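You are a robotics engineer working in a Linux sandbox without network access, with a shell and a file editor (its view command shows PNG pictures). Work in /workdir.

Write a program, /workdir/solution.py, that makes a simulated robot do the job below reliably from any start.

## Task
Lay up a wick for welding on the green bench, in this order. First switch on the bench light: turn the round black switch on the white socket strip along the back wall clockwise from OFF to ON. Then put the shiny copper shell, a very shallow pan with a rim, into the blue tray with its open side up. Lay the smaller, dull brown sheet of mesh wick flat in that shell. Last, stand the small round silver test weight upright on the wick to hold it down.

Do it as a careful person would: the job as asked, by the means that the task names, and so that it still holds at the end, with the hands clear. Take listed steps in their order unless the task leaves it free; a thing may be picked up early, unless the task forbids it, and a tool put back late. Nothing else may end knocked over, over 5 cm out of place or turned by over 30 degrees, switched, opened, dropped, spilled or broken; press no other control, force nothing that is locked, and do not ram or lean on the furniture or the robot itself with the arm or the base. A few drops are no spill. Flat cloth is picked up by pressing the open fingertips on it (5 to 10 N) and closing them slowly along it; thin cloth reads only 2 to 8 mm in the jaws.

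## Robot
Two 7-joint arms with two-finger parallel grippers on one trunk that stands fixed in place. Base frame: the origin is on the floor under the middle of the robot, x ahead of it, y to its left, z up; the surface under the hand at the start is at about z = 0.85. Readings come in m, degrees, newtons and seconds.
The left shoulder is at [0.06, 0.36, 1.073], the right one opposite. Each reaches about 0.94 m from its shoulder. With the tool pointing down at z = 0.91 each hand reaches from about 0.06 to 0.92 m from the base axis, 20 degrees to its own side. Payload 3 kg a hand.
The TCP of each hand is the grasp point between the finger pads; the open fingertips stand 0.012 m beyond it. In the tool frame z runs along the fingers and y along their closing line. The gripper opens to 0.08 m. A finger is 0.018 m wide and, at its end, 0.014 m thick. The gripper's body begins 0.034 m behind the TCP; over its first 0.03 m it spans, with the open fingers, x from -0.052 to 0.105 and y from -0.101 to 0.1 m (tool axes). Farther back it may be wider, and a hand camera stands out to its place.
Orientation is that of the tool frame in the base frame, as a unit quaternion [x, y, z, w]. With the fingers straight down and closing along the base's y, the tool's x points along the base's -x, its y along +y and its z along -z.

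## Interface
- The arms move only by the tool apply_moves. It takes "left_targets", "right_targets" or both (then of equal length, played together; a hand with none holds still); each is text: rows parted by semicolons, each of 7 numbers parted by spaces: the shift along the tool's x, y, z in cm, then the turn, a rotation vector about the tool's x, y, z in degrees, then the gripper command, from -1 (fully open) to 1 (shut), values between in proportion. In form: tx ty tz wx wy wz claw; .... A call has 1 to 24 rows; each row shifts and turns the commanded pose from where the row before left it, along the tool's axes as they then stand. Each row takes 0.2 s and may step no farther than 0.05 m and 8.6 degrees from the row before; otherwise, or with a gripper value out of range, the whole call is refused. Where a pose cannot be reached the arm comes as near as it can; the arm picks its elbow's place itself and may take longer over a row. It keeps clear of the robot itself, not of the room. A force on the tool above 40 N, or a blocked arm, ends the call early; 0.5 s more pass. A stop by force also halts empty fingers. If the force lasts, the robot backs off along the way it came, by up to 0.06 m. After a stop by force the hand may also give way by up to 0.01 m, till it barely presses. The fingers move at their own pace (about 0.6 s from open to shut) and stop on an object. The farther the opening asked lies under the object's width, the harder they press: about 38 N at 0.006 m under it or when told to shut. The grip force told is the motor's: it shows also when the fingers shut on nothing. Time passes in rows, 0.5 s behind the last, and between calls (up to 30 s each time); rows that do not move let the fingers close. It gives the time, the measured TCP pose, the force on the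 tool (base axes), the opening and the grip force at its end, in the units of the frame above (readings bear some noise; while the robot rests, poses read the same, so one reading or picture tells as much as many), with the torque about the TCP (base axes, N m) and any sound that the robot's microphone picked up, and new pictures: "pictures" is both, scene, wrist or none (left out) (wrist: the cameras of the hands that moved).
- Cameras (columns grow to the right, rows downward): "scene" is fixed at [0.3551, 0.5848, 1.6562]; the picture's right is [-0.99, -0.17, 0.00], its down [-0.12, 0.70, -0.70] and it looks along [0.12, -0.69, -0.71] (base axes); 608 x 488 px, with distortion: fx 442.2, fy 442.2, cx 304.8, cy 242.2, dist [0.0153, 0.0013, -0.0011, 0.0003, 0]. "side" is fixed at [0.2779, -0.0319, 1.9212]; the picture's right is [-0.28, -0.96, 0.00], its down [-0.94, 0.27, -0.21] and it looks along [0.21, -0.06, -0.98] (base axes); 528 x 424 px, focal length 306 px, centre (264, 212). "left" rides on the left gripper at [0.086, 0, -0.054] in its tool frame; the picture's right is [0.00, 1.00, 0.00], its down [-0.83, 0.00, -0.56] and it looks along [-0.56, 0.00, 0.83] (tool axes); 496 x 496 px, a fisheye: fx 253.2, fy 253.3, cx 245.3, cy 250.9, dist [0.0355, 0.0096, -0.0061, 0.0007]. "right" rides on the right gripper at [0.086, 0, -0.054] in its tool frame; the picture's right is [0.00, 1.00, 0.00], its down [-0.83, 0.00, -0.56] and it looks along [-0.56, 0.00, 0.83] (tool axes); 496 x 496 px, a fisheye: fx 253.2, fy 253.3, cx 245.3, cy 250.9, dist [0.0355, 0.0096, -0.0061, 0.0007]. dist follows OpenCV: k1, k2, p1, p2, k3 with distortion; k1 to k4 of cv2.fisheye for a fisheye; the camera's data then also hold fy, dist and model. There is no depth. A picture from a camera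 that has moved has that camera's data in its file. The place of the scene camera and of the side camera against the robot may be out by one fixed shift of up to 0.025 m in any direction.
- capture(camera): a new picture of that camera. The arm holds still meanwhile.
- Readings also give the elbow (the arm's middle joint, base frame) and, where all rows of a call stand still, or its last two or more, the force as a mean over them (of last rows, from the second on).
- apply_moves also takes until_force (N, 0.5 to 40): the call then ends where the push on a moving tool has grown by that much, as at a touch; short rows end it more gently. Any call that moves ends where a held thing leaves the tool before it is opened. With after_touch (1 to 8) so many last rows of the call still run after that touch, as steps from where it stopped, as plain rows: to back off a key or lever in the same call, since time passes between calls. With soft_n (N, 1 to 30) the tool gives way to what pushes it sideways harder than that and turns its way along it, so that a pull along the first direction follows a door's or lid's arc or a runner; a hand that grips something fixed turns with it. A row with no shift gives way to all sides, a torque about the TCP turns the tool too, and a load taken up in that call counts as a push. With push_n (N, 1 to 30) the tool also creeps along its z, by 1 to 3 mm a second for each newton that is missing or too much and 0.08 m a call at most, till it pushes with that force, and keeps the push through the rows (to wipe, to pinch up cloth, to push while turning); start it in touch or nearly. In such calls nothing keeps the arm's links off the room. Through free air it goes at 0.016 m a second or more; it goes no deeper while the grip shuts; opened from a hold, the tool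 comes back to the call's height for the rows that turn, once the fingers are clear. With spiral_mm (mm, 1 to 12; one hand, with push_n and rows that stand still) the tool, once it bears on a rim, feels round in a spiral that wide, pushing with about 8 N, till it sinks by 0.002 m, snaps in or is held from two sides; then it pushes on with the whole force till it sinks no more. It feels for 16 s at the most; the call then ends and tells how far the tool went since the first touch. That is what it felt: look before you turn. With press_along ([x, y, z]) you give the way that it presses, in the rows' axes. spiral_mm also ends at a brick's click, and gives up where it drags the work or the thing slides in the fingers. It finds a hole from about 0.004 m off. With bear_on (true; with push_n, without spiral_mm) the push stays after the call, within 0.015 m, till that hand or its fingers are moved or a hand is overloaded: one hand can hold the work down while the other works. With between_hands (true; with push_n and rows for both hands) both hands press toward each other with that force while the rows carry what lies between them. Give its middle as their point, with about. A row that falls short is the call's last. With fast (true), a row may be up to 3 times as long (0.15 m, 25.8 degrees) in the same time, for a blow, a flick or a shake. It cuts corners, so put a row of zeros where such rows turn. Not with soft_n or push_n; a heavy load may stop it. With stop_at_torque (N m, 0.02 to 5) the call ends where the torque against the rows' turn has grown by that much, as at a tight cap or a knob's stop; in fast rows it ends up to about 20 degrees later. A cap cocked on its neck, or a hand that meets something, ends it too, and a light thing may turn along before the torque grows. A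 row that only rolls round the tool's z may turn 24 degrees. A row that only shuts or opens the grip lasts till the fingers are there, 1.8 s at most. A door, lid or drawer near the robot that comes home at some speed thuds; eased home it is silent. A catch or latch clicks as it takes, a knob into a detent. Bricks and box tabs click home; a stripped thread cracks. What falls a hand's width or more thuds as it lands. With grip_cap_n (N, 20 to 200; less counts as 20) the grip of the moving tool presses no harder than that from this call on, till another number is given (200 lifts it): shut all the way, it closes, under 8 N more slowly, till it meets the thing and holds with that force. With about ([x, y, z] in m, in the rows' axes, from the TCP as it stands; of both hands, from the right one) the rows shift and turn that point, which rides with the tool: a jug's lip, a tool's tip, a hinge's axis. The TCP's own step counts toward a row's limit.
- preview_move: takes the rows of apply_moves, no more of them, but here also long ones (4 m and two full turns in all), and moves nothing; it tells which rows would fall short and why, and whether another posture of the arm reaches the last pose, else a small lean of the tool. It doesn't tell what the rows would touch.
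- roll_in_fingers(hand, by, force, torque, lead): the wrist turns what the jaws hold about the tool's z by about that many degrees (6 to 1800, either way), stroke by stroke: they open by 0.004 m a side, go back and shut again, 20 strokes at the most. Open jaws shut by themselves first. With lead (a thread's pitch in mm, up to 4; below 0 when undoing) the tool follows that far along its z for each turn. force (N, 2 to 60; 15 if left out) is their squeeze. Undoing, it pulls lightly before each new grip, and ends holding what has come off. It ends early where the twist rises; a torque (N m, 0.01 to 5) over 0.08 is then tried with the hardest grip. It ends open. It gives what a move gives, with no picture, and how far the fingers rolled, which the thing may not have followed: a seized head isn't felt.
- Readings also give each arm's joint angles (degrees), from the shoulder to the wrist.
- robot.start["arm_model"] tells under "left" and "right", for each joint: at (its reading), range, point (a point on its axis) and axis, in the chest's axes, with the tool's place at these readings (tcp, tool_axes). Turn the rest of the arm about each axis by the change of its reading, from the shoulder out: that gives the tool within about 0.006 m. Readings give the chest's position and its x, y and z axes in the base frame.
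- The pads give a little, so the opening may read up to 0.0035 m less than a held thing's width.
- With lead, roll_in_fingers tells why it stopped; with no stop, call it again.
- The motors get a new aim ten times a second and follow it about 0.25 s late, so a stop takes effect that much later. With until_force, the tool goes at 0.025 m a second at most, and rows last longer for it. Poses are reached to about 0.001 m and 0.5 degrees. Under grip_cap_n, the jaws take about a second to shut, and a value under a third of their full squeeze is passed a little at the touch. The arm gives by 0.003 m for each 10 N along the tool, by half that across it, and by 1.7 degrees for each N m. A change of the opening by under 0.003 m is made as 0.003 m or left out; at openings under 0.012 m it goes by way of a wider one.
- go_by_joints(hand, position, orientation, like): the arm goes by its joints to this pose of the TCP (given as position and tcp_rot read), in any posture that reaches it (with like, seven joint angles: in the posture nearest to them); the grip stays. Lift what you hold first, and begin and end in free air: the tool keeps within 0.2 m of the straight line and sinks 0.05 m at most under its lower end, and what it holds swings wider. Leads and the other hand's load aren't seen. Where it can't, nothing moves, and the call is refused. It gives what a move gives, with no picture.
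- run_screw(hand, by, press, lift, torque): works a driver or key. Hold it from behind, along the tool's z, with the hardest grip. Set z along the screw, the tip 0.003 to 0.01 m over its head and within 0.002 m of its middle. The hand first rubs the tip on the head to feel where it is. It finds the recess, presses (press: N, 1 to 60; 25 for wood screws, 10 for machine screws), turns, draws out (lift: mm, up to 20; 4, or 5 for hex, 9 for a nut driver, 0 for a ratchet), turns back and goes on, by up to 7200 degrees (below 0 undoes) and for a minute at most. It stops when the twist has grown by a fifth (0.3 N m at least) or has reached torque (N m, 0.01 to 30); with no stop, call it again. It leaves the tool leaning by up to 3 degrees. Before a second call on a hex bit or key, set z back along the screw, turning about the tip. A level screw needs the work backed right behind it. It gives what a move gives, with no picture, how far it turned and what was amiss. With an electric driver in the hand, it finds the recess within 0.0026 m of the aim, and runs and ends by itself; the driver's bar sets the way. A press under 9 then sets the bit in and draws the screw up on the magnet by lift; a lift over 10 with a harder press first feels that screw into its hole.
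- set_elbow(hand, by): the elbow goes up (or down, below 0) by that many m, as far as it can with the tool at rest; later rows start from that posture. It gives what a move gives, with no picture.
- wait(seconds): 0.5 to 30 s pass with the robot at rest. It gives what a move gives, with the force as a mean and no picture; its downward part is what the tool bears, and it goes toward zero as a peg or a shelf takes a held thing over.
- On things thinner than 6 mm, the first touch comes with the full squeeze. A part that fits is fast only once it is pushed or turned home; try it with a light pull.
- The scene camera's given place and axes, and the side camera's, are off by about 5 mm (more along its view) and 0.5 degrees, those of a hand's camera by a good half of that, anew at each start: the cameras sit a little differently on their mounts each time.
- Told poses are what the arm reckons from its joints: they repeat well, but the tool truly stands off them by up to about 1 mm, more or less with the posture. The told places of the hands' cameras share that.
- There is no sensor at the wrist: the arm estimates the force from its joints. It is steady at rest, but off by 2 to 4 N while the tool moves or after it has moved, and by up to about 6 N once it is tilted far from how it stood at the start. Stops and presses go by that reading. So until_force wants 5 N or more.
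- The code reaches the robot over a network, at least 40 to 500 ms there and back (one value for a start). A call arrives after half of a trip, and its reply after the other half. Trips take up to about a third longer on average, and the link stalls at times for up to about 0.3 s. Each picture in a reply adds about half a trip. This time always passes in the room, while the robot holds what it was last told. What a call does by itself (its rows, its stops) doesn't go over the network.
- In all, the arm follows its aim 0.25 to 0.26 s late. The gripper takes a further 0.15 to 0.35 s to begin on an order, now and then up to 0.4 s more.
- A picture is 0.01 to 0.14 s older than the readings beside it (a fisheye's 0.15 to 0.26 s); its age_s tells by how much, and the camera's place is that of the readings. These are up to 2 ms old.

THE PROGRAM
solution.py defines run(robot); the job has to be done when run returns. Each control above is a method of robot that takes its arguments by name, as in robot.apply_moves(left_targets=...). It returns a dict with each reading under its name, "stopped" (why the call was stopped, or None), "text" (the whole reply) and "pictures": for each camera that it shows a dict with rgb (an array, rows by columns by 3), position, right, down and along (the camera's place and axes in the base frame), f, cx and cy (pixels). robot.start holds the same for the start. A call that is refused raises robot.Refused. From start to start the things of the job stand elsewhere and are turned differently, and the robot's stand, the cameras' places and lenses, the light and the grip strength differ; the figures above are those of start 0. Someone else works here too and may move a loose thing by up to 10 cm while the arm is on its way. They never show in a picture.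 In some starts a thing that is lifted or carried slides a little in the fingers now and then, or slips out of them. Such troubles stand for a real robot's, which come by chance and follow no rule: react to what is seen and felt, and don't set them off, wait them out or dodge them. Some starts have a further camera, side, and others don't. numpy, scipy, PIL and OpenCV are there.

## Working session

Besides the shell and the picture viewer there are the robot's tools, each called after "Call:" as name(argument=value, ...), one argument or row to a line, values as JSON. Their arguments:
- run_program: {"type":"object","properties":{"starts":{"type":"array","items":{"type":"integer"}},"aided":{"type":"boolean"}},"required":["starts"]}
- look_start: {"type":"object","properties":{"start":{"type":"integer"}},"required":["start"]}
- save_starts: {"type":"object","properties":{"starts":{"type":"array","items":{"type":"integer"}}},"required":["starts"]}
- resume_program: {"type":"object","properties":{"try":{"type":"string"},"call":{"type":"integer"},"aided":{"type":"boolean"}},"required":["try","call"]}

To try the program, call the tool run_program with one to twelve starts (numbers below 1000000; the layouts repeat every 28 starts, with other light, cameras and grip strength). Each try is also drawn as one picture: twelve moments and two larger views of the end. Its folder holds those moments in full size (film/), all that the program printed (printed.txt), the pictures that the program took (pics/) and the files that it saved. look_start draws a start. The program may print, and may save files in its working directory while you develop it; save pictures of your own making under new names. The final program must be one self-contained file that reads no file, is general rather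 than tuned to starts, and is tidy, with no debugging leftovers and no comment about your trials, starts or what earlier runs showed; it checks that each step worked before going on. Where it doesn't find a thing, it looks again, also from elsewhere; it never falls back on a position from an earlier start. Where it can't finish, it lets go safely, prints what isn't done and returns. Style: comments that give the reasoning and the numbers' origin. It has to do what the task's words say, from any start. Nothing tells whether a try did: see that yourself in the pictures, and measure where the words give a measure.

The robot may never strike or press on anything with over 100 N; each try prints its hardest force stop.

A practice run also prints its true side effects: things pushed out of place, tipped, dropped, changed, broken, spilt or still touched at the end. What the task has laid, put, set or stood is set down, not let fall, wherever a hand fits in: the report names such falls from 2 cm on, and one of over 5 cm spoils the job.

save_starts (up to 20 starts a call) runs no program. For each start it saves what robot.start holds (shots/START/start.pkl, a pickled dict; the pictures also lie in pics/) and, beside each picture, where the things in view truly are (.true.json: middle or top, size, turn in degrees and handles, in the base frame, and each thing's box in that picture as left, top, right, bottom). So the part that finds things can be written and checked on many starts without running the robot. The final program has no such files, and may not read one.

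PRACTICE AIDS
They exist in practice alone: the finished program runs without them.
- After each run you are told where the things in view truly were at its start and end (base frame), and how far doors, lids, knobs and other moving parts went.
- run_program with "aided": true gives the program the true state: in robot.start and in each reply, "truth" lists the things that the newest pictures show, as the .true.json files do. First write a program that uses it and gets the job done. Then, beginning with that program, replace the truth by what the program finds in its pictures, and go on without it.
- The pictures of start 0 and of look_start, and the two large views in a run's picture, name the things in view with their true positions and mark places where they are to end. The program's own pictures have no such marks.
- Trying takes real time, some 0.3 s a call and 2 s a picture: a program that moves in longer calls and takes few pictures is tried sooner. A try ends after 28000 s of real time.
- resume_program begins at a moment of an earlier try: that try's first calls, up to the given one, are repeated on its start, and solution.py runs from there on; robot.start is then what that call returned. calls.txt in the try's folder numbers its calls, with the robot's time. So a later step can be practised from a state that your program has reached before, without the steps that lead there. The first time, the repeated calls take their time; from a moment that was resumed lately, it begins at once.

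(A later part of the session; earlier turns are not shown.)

```bash
cd /workdir && ls dev runs && cat dev/lib0.py && cat dev/geo.py
```

```text
dev:
__pycache__
coll.py
coll2.py
e1.py
e2.py
e3.py
e4.py
e5.py
e6.py
geo.py
lib0.py
m.png
m_left.png
m_right.png
m_scene.png
m_side.png
mont.py
mp.py
summ.py
t1.py
t2.py
t3.py
t4.py
t5.py
t6.py

runs:
003_start2
004_start2
005_start2
006_start7
007_start7
008_start7
import numpy as np, cv2, pickle, os, sys
from scipy.spatial.transform import Rotation as Rot
np.set_printoptions(precision=4,suppress=True,linewidth=160)
def down(yaw):
    return Rot.from_euler('z',yaw,degrees=True).as_matrix()@np.diag([-1.,1,-1])
def rot(axis,deg):
    axis=np.array(axis,float); return Rot.from_rotvec(axis/np.linalg.norm(axis)*np.radians(deg)).as_matrix()
def claw(w): return float(np.clip(1-2*w/0.08,-1,1))
class A:
    def __init__(s,robot,h):
        s.r=robot;s.h=h;s.last=robot.start;s.g=-1. if robot.start[h+'_gripper_width']>0.075 else 1.
    def up(s,r): s.last=r; return r
    @property
    def p(s): return np.array(s.last[s.h+'_position'])
    @property
    def R(s): return Rot.from_quat(s.last[s.h+'_tcp_rot']).as_matrix()
    @property
    def F(s): return np.array(s.last[s.h+'_ft_force'])
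    @property
    def w(s): return s.last[s.h+'_gripper_width']
    def rows(s,p,R,step=0.045,ang=8.0,g=None,n=None,p0=None,R0=None):
        p0=s.p if p0 is None else p0; R0=s.R if R0 is None else R0
        g=s.g if g is None else g
        rv=Rot.from_matrix(R0.T@R).as_rotvec()
        n=n or max(1,int(np.ceil(max(np.linalg.norm(p-p0)/step,np.degrees(np.linalg.norm(rv))/ang))))
        out=[]
        for k in range(n):
            Rk=R0@Rot.from_rotvec(rv*k/n).as_matrix()
            out.append(list(Rk.T@(p-p0)/n*100)+list(np.degrees(rv)/n)+[g])
        return out
    def send(s,rows,**kw):
        for i in range(0,len(rows),24):
            t='; '.join(' '.join(f'{v:.4f}' for v in r) for r in rows[i:i+24])
            k=dict(kw)
            if i+24<len(rows): k.pop('pictures',None)
            r=s.up(s.r.apply_moves(**{s.h+'_targets':t},**k))
            if r['stopped']: break
        s.g=rows[-1][6]
        return r
    def go(s,p,R=None,step=0.045,ang=8.0,g=None,n=None,**kw):
        p=np.array(p,float); R=s.R if R is None else R
        r=s.send(s.rows(p,R,step,ang,g,n),**kw)
        s.say('go',f'err {(s.p-p)*1000}')
        return r
    def grip(s,g,n=1,**kw):
        r=s.send([[0]*6+[g]]*n,**kw); s.say('grip'); return r
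    def say(s,tag,x=''):
        print(f"{s.last['clock']:.1f} {s.h} {tag} p {s.p} F {s.F} w {s.w} gf {s.last[s.h+'_gripper_force']} q {s.last[s.h+'_joint angles']} stop {s.last['stopped']} {x}")
    def preview(s,p,R):
        rv=np.degrees(Rot.from_matrix(s.R.T@R).as_rotvec())
        t=' '.join(f'{v:.3f}' for v in list(s.R.T@(np.array(p)-s.p)*100)+list(rv)+[s.g])
        return s.r.preview_move(**{s.h+'_targets':t})
def T(r,name):
    for t in r.get('truth',[]):
        if t['name']==name and 'centre' in t: return t
def ptruth(r,names=('mesh wick','clean shell','test weight')):
    for n in names:
        t=T(r,n)
        if t: print('    ',{k:v for k,v in t.items() if k!='box'})
import numpy as np, cv2, json, pickle
from scipy.spatial.transform import Rotation as Rot
from scipy.optimize import least_squares
np.set_printoptions(precision=4,suppress=True,linewidth=160)
def load(path):
    p=json.load(open(path[:-4]+'.json')); p['rgb']=cv2.imread(path)[:,:,::-1].copy()
    for k in ('position','right','down','along'): p[k]=np.array(p[k])
    return p
def project(p,P):
    P=np.asarray(P,float); d=P-p['position']
    x,y,z=d@p['right'],d@p['down'],d@p['along']
    if p.get('model')=='fisheye':
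        r=np.hypot(x,y)+1e-12; t=np.arctan2(r,z); k=p['dist']
        td=t*(1+k[0]*t**2+k[1]*t**4+k[2]*t**6+k[3]*t**8); a,b=x/r*td,y/r*td
    else:
        a,b=x/z,y/z
        if 'dist' in p:
            k1,k2,p1,p2,k3=p['dist']; r2=a*a+b*b; s=1+k1*r2+k2*r2**2+k3*r2**3
            a,b=a*s+2*p1*a*b+p2*(r2+2*a*a),b*s+p1*(r2+2*b*b)+2*p2*a*b
    return np.stack([p['f']*a+p['cx'],p.get('fy',p['f'])*b+p['cy']],-1)
def ray(p,uv):
    uv=np.asarray(uv,float); a=(uv[...,0]-p['cx'])/p['f']; b=(uv[...,1]-p['cy'])/p.get('fy',p['f'])
    td=np.hypot(a,b)+1e-12; t=td.copy(); k=p['dist']
    for _ in range(8): t=td/(1+k[0]*t**2+k[1]*t**4+k[2]*t**6+k[3]*t**8)
    return (np.sin(t)*a/td)[...,None]*p['right']+(np.sin(t)*b/td)[...,None]*p['down']+np.cos(t)[...,None]*p['along']
def tri(ps,uvs):
    A=np.zeros((3,3));b=np.zeros(3)
    for p,uv in zip(ps,uvs):
        d=ray(p,np.array([uv]))[0]; M=np.eye(3)-np.outer(d,d); A+=M; b+=M@p['position']
    return np.linalg.solve(A,b)
def wallview(p,x,y0,z0,half=0.04,res=0.0002):
    n=int(2*half/res); u=(np.arange(n)-n/2)*res
    P=np.stack([np.full((n,n),x),np.tile(y0-u,(n,1)),np.tile(z0-u[:,None],(1,n))],-1)
    m=project(p,P).astype(np.float32); return cv2.remap(p['rgb'],m[...,0],m[...,1],cv2.INTER_CUBIC)
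def topview(p,z,x0,y0,half=0.08,res=0.0004):
    n=int(2*half/res); u=(np.arange(n)-n/2)*res
    P=np.stack([np.tile(x0-u[:,None],(1,n)),np.tile(y0-u,(n,1)),np.full((n,n),z)],-1)
    m=project(p,P).astype(np.float32); return cv2.remap(p['rgb'],m[...,0],m[...,1],cv2.INTER_CUBIC)
class Kin:
    def __init__(s,start,h):
        m=start['arm_model'][h]; s.at=np.array(m['at']); s.rng=np.array(m['range']); c=np.array(start['chest position'])
        s.pt=np.array(m['point'])+c; s.ax=np.array(m['axis']); s.ax/=np.linalg.norm(s.ax,axis=1)[:,None]; s.tcp=np.array(m['tcp'])+c; s.R=np.array(m['tool_axes']).T
    def fk(s,q,all=False):
        R=np.eye(3);t=np.zeros(3);pts=[]
        for i in range(7):
            pts.append(R@s.pt[i]+t)
            Ri=Rot.from_rotvec(s.ax[i]*np.radians(q[i]-s.at[i])).as_matrix()
            t=R@(s.pt[i]-Ri@s.pt[i])+t; R=R@Ri
        return (R@s.tcp+t,R@s.R,np.array(pts)) if all else (R@s.tcp+t,R@s.R)
    def ik(s,p,R,q0,w=0.0):
        def f(q):
            a,b=s.fk(q); return np.r_[(a-p)*1000,np.degrees(Rot.from_matrix(R.T@b).as_rotvec())*3,w*(q-q0)]
        r=least_squares(f,np.clip(q0,s.rng[:,0]+.1,s.rng[:,1]-.1),bounds=(s.rng[:,0],s.rng[:,1]),max_nfev=200)
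        return r.x,np.linalg.norm(r.fun[:3]),np.linalg.norm(r.fun[3:6])/3
```

```bash
cd /workdir && cat dev/coll2.py && cat dev/e5.py && cat dev/e6.py && cat dev/summ.py dev/mp.py dev/mont.py
```

```text
from geo import *
W=0.700
def cyl(link,a,b,r,r2=None,n=16,m=4):
    a=np.array(a,float);b=np.array(b,float);d=(b-a)/np.linalg.norm(b-a);u=np.cross(d,[.3,.5,.81]);u/=np.linalg.norm(u);v=np.cross(d,u)
    r2=r if r2 is None else r2; P=[]
    for t in np.linspace(0,1,m):
        for k in range(n): P.append([link,*(a+(b-a)*t+(r+(r2-r)*t)*(np.cos(k*2*np.pi/n)*u+np.sin(k*2*np.pi/n)*v))])
    return P+[[link,*a],[link,*b]]
def box(link,lo,hi,n=(3,7,3)):
    return [[link,x,y,z] for x in np.linspace(lo[0],hi[0],n[0]) for y in np.linspace(lo[1],hi[1],n[1]) for z in np.linspace(lo[2],hi[2],n[2])]
PT=np.array(cyl(2,(0,0,.08),(0,0,.28),.057)+cyl(3,(.0825,-.11,.316),(.0825,.11,.316),.052)+cyl(4,(0,0,.35),(0,0,.5),.056)
 +cyl(5,(0,0,.5),(0,.06,.56),.055,.04)+cyl(5,(0,.075,.55),(0,.09,.68),.04,.04,m=6)+cyl(5,(0,.04,W),(0,.13,W),.052,.042)
 +cyl(6,(0,-.056,W),(0,.04,W),.046,.049)+cyl(6,(-.088,0,W-.082),(-.088,0,W+.107),.044,m=7)
 +box(7,(-.088-.028,-.101,W+.107),(-.088+.028,.101,W+.173))+box(7,(-.088+.065,-.018,W+.133),(-.088+.105,.018,W+.173),(2,2,2))+box(7,(-.088-.052,-.02,W+.13),(-.088-.03,.02,W+.173),(2,2,2)))
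def points(k,q,h):
    sg=1 if h=='right' else -1
    def tf(q):
        R=np.eye(3);t=np.zeros(3);out=[]
        for i in range(7):
            Ri=Rot.from_rotvec(k.ax[i]*np.radians(q[i]-k.at[i])).as_matrix()
            t=R@(k.pt[i]-Ri@k.pt[i])+t; R=R@Ri; out.append((R,t))
        return out
    L=PT[:,0].astype(int)-1
    if not hasattr(k,'p0'):
        z=tf(np.zeros(7)); k.p0=np.array([z[l][0].T@(s[1:4]*[1,sg,1]+k.pt[0]-z[l][1]) for l,s in zip(L,PT)])
    a=tf(q); R=np.array([x[0] for x in a])[L]; t=np.array([x[1] for x in a])[L]
    return np.einsum('nij,nj->ni',R,k.p0)+t
NAMES=['box','knob','plate','head','lever','bench','strip','wall','shelf']
def boxes(sw):
    o=np.array([sw[0]-0.94,sw[1]+0.02,0])
    B=[((0.559,-0.331,0.85),(0.802,-0.109,1.007)),((0.53,-0.24,0.89),(0.56,-0.20,0.93)),((0.55,-0.54,0.85),(0.8,-0.36,0.90)),((0.60,-0.52,0.85),(0.8,-0.40,1.13)),((0.65,-0.53,1.0),(0.71,-0.48,1.30)),
       ((0.22,-1.5,0.8),(1.0,0.3,0.895)),((0.94,-1.5,1.0),(1.1,0.25,1.085)),((0.97,-1.5,0.8),(1.1,0.4,2)),((0.64,-1.5,1.47),(1.1,0.3,1.6))]
    return [(np.array(a)+o,np.array(b)+o) for a,b in B]
def clear(k,q,h,B,skip=()):
    c=points(k,q,h); D=[]
    for n,(a,b) in zip(NAMES,B):
        e=np.maximum(a-c,c-b); D.append(np.linalg.norm(np.maximum(0,e),axis=1)+np.minimum(0,e.max(1))+(9 if n in skip else 0))
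    D=np.array(D); i,j=np.unravel_index(D.argmin(),D.shape)
    return round(D.min(),4),NAMES[i],int(PT[j,0])
def rot(axis,deg):
    axis=np.array(axis,float); return Rot.from_rotvec(axis/np.linalg.norm(axis)*np.radians(deg)).as_matrix()
def fwd(pitch,roll,yaw=0):
    return rot([0,0,1],yaw)@rot([0,1,0],pitch-90)@np.diag([-1.,1,-1])@rot([0,0,1],roll)
def ikw(k,p,R,q0,wy):
    def f(q):
        a,b,pts=k.fk(q,True); return np.r_[(a-p)*1000,np.degrees(Rot.from_matrix(R.T@b).as_rotvec())*3,(pts[4,1]-wy)*20,(q-q0)*0.001]
    lo=k.rng[:,0]+1; lo[3]=29
    r=least_squares(f,q0,bounds=(lo,k.rng[:,1]-1),max_nfev=100)
    return r.x,np.linalg.norm(r.fun[:3]),np.linalg.norm(r.fun[3:6])/3
sys.path.insert(0,'/workdir/dev')
from coll2 import Kin,ikw,clear,boxes,fwd
def run(robot):
    a=A(robot,'right'); b=A(robot,'left'); k=Kin(robot.start,'right')
    sw=np.array(T(robot.start,'wick bench light switch')['pivot']); B=boxes(sw)
    def cl(): print('      clear',clear(k,a.last['right_joint angles'],'right',B,('strip',)), [l for l in a.last['text'].split('\n') if not l.startswith(('left','right_','chest','clock'))])
    def jgo(p,R,q0):
        q,e,er=ikw(k,p,R,np.array(q0,float),sw[1]-0.01); print('like',q.round(0),e)
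        r=a.up(robot.go_by_joints(hand='right',position=[float(v) for v in p],orientation=[float(v) for v in Rot.from_matrix(R).as_quat()],like=[float(v) for v in q])); a.say('jgo',(a.p-p)*1000); cl()
    b.go([0.45,0.33,1.2],down(0)); a.last=b.last
    a.grip(claw(0.024))
    R=fwd(20,0,-6); z=R[:,2]
    tip=sw+[-0.028+0.005,0,0]; tcp=tip-0.012*z
    q0=[45,70,-55,50,30,10,20]
    jgo(tcp-0.16*z+[0,0,0.06],R,q0)
    robot.capture(camera='right')
    jgo(tcp-0.07*z+[0,0,0.02],R,q0)
    robot.capture(camera='right')
    R=fwd(20,-47,-6)
    jgo(tcp-0.018*z,R,q0)
    r=a.go(tcp,R,step=0.002,until_force=8,pictures='both'); cl(); print(Rot.from_matrix(R.T@a.R).as_rotvec(degrees=True))
    r=a.grip(1,grip_cap_n=20,pictures='both'); ptruth(r,['wick bench light switch'])
    for i in range(6):
        r=a.send([[0,0,0,0,0,4,1]]*4,pictures='wrist',stop_at_torque=0.8); a.say('turn',r['right_moment']); cl(); print(T(r,'wick bench light switch')['now'])
    r=a.grip(claw(0.024))
    r=a.go(a.p-0.018*z+[0,0,0.0],step=0.004,pictures='both'); cl(); print(T(r,'wick bench light switch')['now'])
    jgo(tcp-0.07*z+[0,0,0.02],fwd(20,0,-6),q0)
    robot.capture(camera='right')
def run(robot):
    a=A(robot,'right'); a.g=claw(0.024)
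    def note(): print('      ',[l for l in a.last['text'].split('\n') if not l.startswith(('left','right_','chest','clock','right joints'))])
    q=[20,-10,10,120,0,70,30]
    a.up(robot.go_by_joints(hand='right',position=[0.5,-0.15,1.2],orientation=[0,1,0,0],like=q)); a.say('j')
    r=a.go([0.40,-0.2,1.15],down(0),g=-1,pictures='wrist')
    tray=T(r,'wick tray'); ty=(tray['yaw']+90)%180-90; tc=np.array(tray['centre'][:2])
    def pick(name,opening):
        for i in range(3):
            t=T(a.last,name); c=t['centre']; yaw=(t['yaw']+90)%180-90
            r=a.go([c[0],c[1],[0.96,0.90,0.868][i]],down(yaw),g=claw(opening),pictures='wrist'); ptruth(r,[name])
        a.go([c[0],c[1],0.858],down(yaw),step=0.0007,until_force=5)
        r=a.send([[0]*6+[1]],grip_cap_n=20,pictures='wrist'); a.say('grip'); ptruth(r,[name]); note()
        r=a.go(a.p+[0,0,0.045],down(yaw),step=0.01,pictures='wrist'); ptruth(r,[name]); note()
    def put(name,xy,yaw,z,opening):
        r=a.go([xy[0],xy[1],0.908],down(yaw),step=0.02,pictures='wrist'); ptruth(r,[name]); note()
        r=a.go([xy[0],xy[1],z+0.005],down(yaw),step=0.01,pictures='wrist'); ptruth(r,[name]); note()
        r=a.go([xy[0],xy[1],z-0.006],down(yaw),step=0.0007,until_force=5,pictures='wrist'); ptruth(r,[name]); note()
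        r=a.grip(claw(opening),pictures='wrist'); ptruth(r,[name]); note()
        r=a.go([xy[0],xy[1],0.91],down(yaw),step=0.01,pictures='wrist'); ptruth(r,[name]); note()
    pick('clean shell',0.08)
    a.go([0.38,0.05,0.908],down(0),step=0.02)
    put('clean shell',tc,ty,0.866,0.08)
    r=a.go([0.42,0.0,1.0],down(0),pictures='wrist')
    pick('mesh wick',0.068)
    a.go([0.40,0.05,0.908],down(0),step=0.02,pictures='wrist')
    s=T(a.last,'clean shell')
    put('mesh wick',s['centre'],(s['yaw']+90)%180-90,0.869,0.066)
    r=a.go([0.48,0.0,1.0],down(0),g=-1,pictures='wrist')
    c=T(r,'test weight')['centre']
    r=a.go([c[0],c[1],0.95],down(30),g=claw(0.06),pictures='wrist'); c=T(r,'test weight')['centre']
    r=a.go([c[0],c[1],0.915],down(30),pictures='wrist'); c=T(r,'test weight')['centre']
    r=a.go([c[0],c[1],0.872],down(30),step=0.005,pictures='wrist'); 
    r=a.grip(1,grip_cap_n=200,pictures='wrist'); ptruth(r,['test weight'])
    r=a.go([c[0],c[1],0.915],down(30),step=0.01,pictures='wrist'); ptruth(r,['test weight'])
    put('test weight',s['centre'],30,0.880,0.06)
    r=a.go([s['centre'][0],s['centre'][1],0.98],down(30),pictures='both'); ptruth(r)
import json,pickle,glob
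def truth(s):
    T={}
    for f in glob.glob(f'shots/{s}/pics/*.true.json'):
        for t in json.load(open(f))['things']:
            k=t['name']+('_top' if 'top' in t else '')
            T.setdefault(k,t)
    return T
if __name__=='__main__':
  names=set()
  for s in range(40):
    T=truth(s); names|=set(T)
    d=pickle.load(open(f'shots/{s}/start.pkl','rb'))
    def f(n):
        t=T.get(n)
        if not t: return '---'
        return f"{t['centre']} y{t.get('yaw','')} t{t.get('tilt','')}"
    print(s,'SW',T.get('wick bench light switch',{}).get('centre'),T.get('wick bench light switch',{}).get('axis'),'SH',f('clean shell'),'WK',f('mesh wick'),'WT',f('test weight'),'TR',f('wick tray'),list(d['pictures']).count('side'))
  print(names)
  for s in range(40):
    T=truth(s)
    d=pickle.load(open(f'shots/{s}/start.pkl','rb'))
    print(s,[T.get(n,{}).get('size') for n in ['clean shell','mesh wick','test weight','wick tray']],T.get('spot welder power switch',{}).get('centre'),d['left_position'],d['right_position'],d['pictures']['scene']['position'],d['chest position'])
import sys,cv2,glob
sys.path.insert(0,'/workdir/dev')
from mont import mont
# usage: mp.py cols scale files...
cols=int(sys.argv[1]); sc=float(sys.argv[2]); ims=[]
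for f in sys.argv[3:]:
    im=cv2.imread(f)[:,:,::-1].copy(); cv2.putText(im,'/'.join([f.split('/')[-3][:12] if f.count('/')>1 else '',f.split('/')[-1][:-4]]),(3,14),0,0.5,(255,255,0),1); ims.append(im)
mont(ims,cols,'/workdir/dev/m.png',sc)
import sys,pickle,cv2,numpy as np
def mont(ims,cols,path,scale=1):
    h=max(i.shape[0] for i in ims); w=max(i.shape[1] for i in ims)
    rows=(len(ims)+cols-1)//cols
    M=np.zeros((rows*h,cols*w,3),np.uint8)
    for k,i in enumerate(ims):
        M[k//cols*h:k//cols*h+i.shape[0],k%cols*w:k%cols*w+i.shape[1]]=i
    if scale!=1: M=cv2.resize(M,None,fx=scale,fy=scale,interpolation=cv2.INTER_AREA if scale<1 else cv2.INTER_CUBIC)
    cv2.imwrite(path,M[:,:,::-1])
if __name__=='__main__':
    cam=sys.argv[1]; a,b=int(sys.argv[2]),int(sys.argv[3])
    ims=[]
    for s in range(a,b):
        d=pickle.load(open(f'shots/{s}/start.pkl','rb'))
        im=d['pictures'][cam]['rgb'].copy()
        cv2.putText(im,str(s),(5,25),0,0.9,(255,255,0),2)
        ims.append(im)
    mont(ims,4,f'dev/m_{cam}.png',float(sys.argv[4]) if len(sys.argv)>4 else 1)
```

```bash
cd /workdir && ls runs/008_start7/pics | grep png | tr '\n' ' ' && cd runs/008_start7/pics && python3 ../../../dev/mp.py 4 0.8 $(ls *_right.png | sed -n 1,16p | sed 's#^#/workdir/runs/008_start7/pics/#')
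```

```text
025_right.png 028_right.png 029_right.png 030_right.png 032_right.png 034_right.png 036_right.png 039_right.png 040_right.png 041_right.png 043_right.png 044_right.png 045_right.png 047_right.png 048_right.png 049_right.png 052_right.png 053_right.png 054_right.png 056_right.png 057_right.png 058_right.png 060_right.png 061_right.png 062_right.png 063_right.png 065_right.png 066_right.png 067_right.png 069_right.png 070_right.png 071_right.png 073_right.png 074_right.png 075_right.png 077_right.png 077_scene.png 
```

View /workdir/dev/m.png

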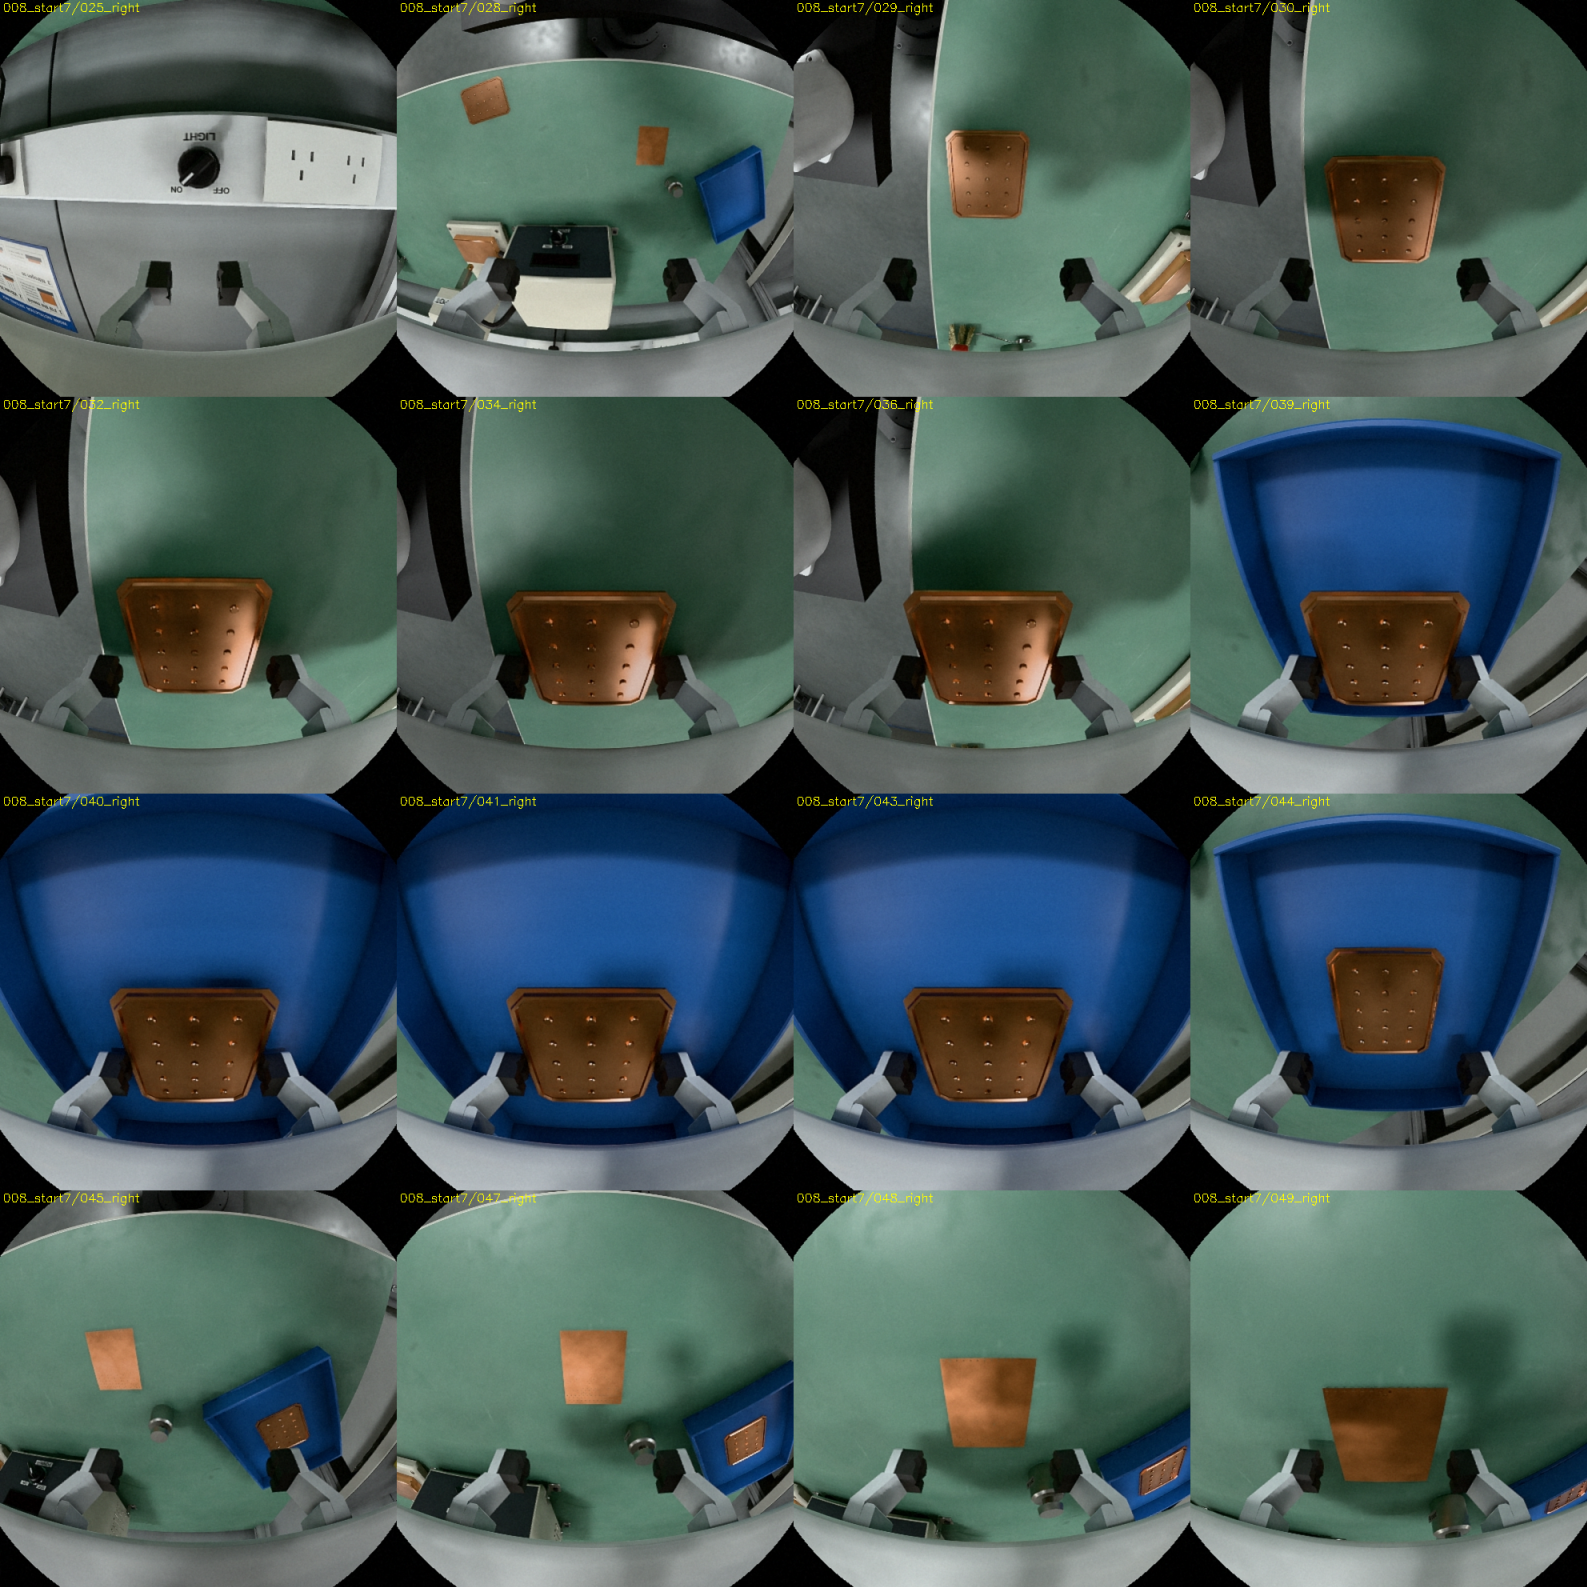

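```bash
cd /workdir/runs/008_start7/pics && python3 ../../../dev/mp.py 5 0.7 $(ls *_right.png | sed -n 17,36p | sed 's#^#/workdir/runs/008_start7/pics/#')
```

```text
(no output)
```

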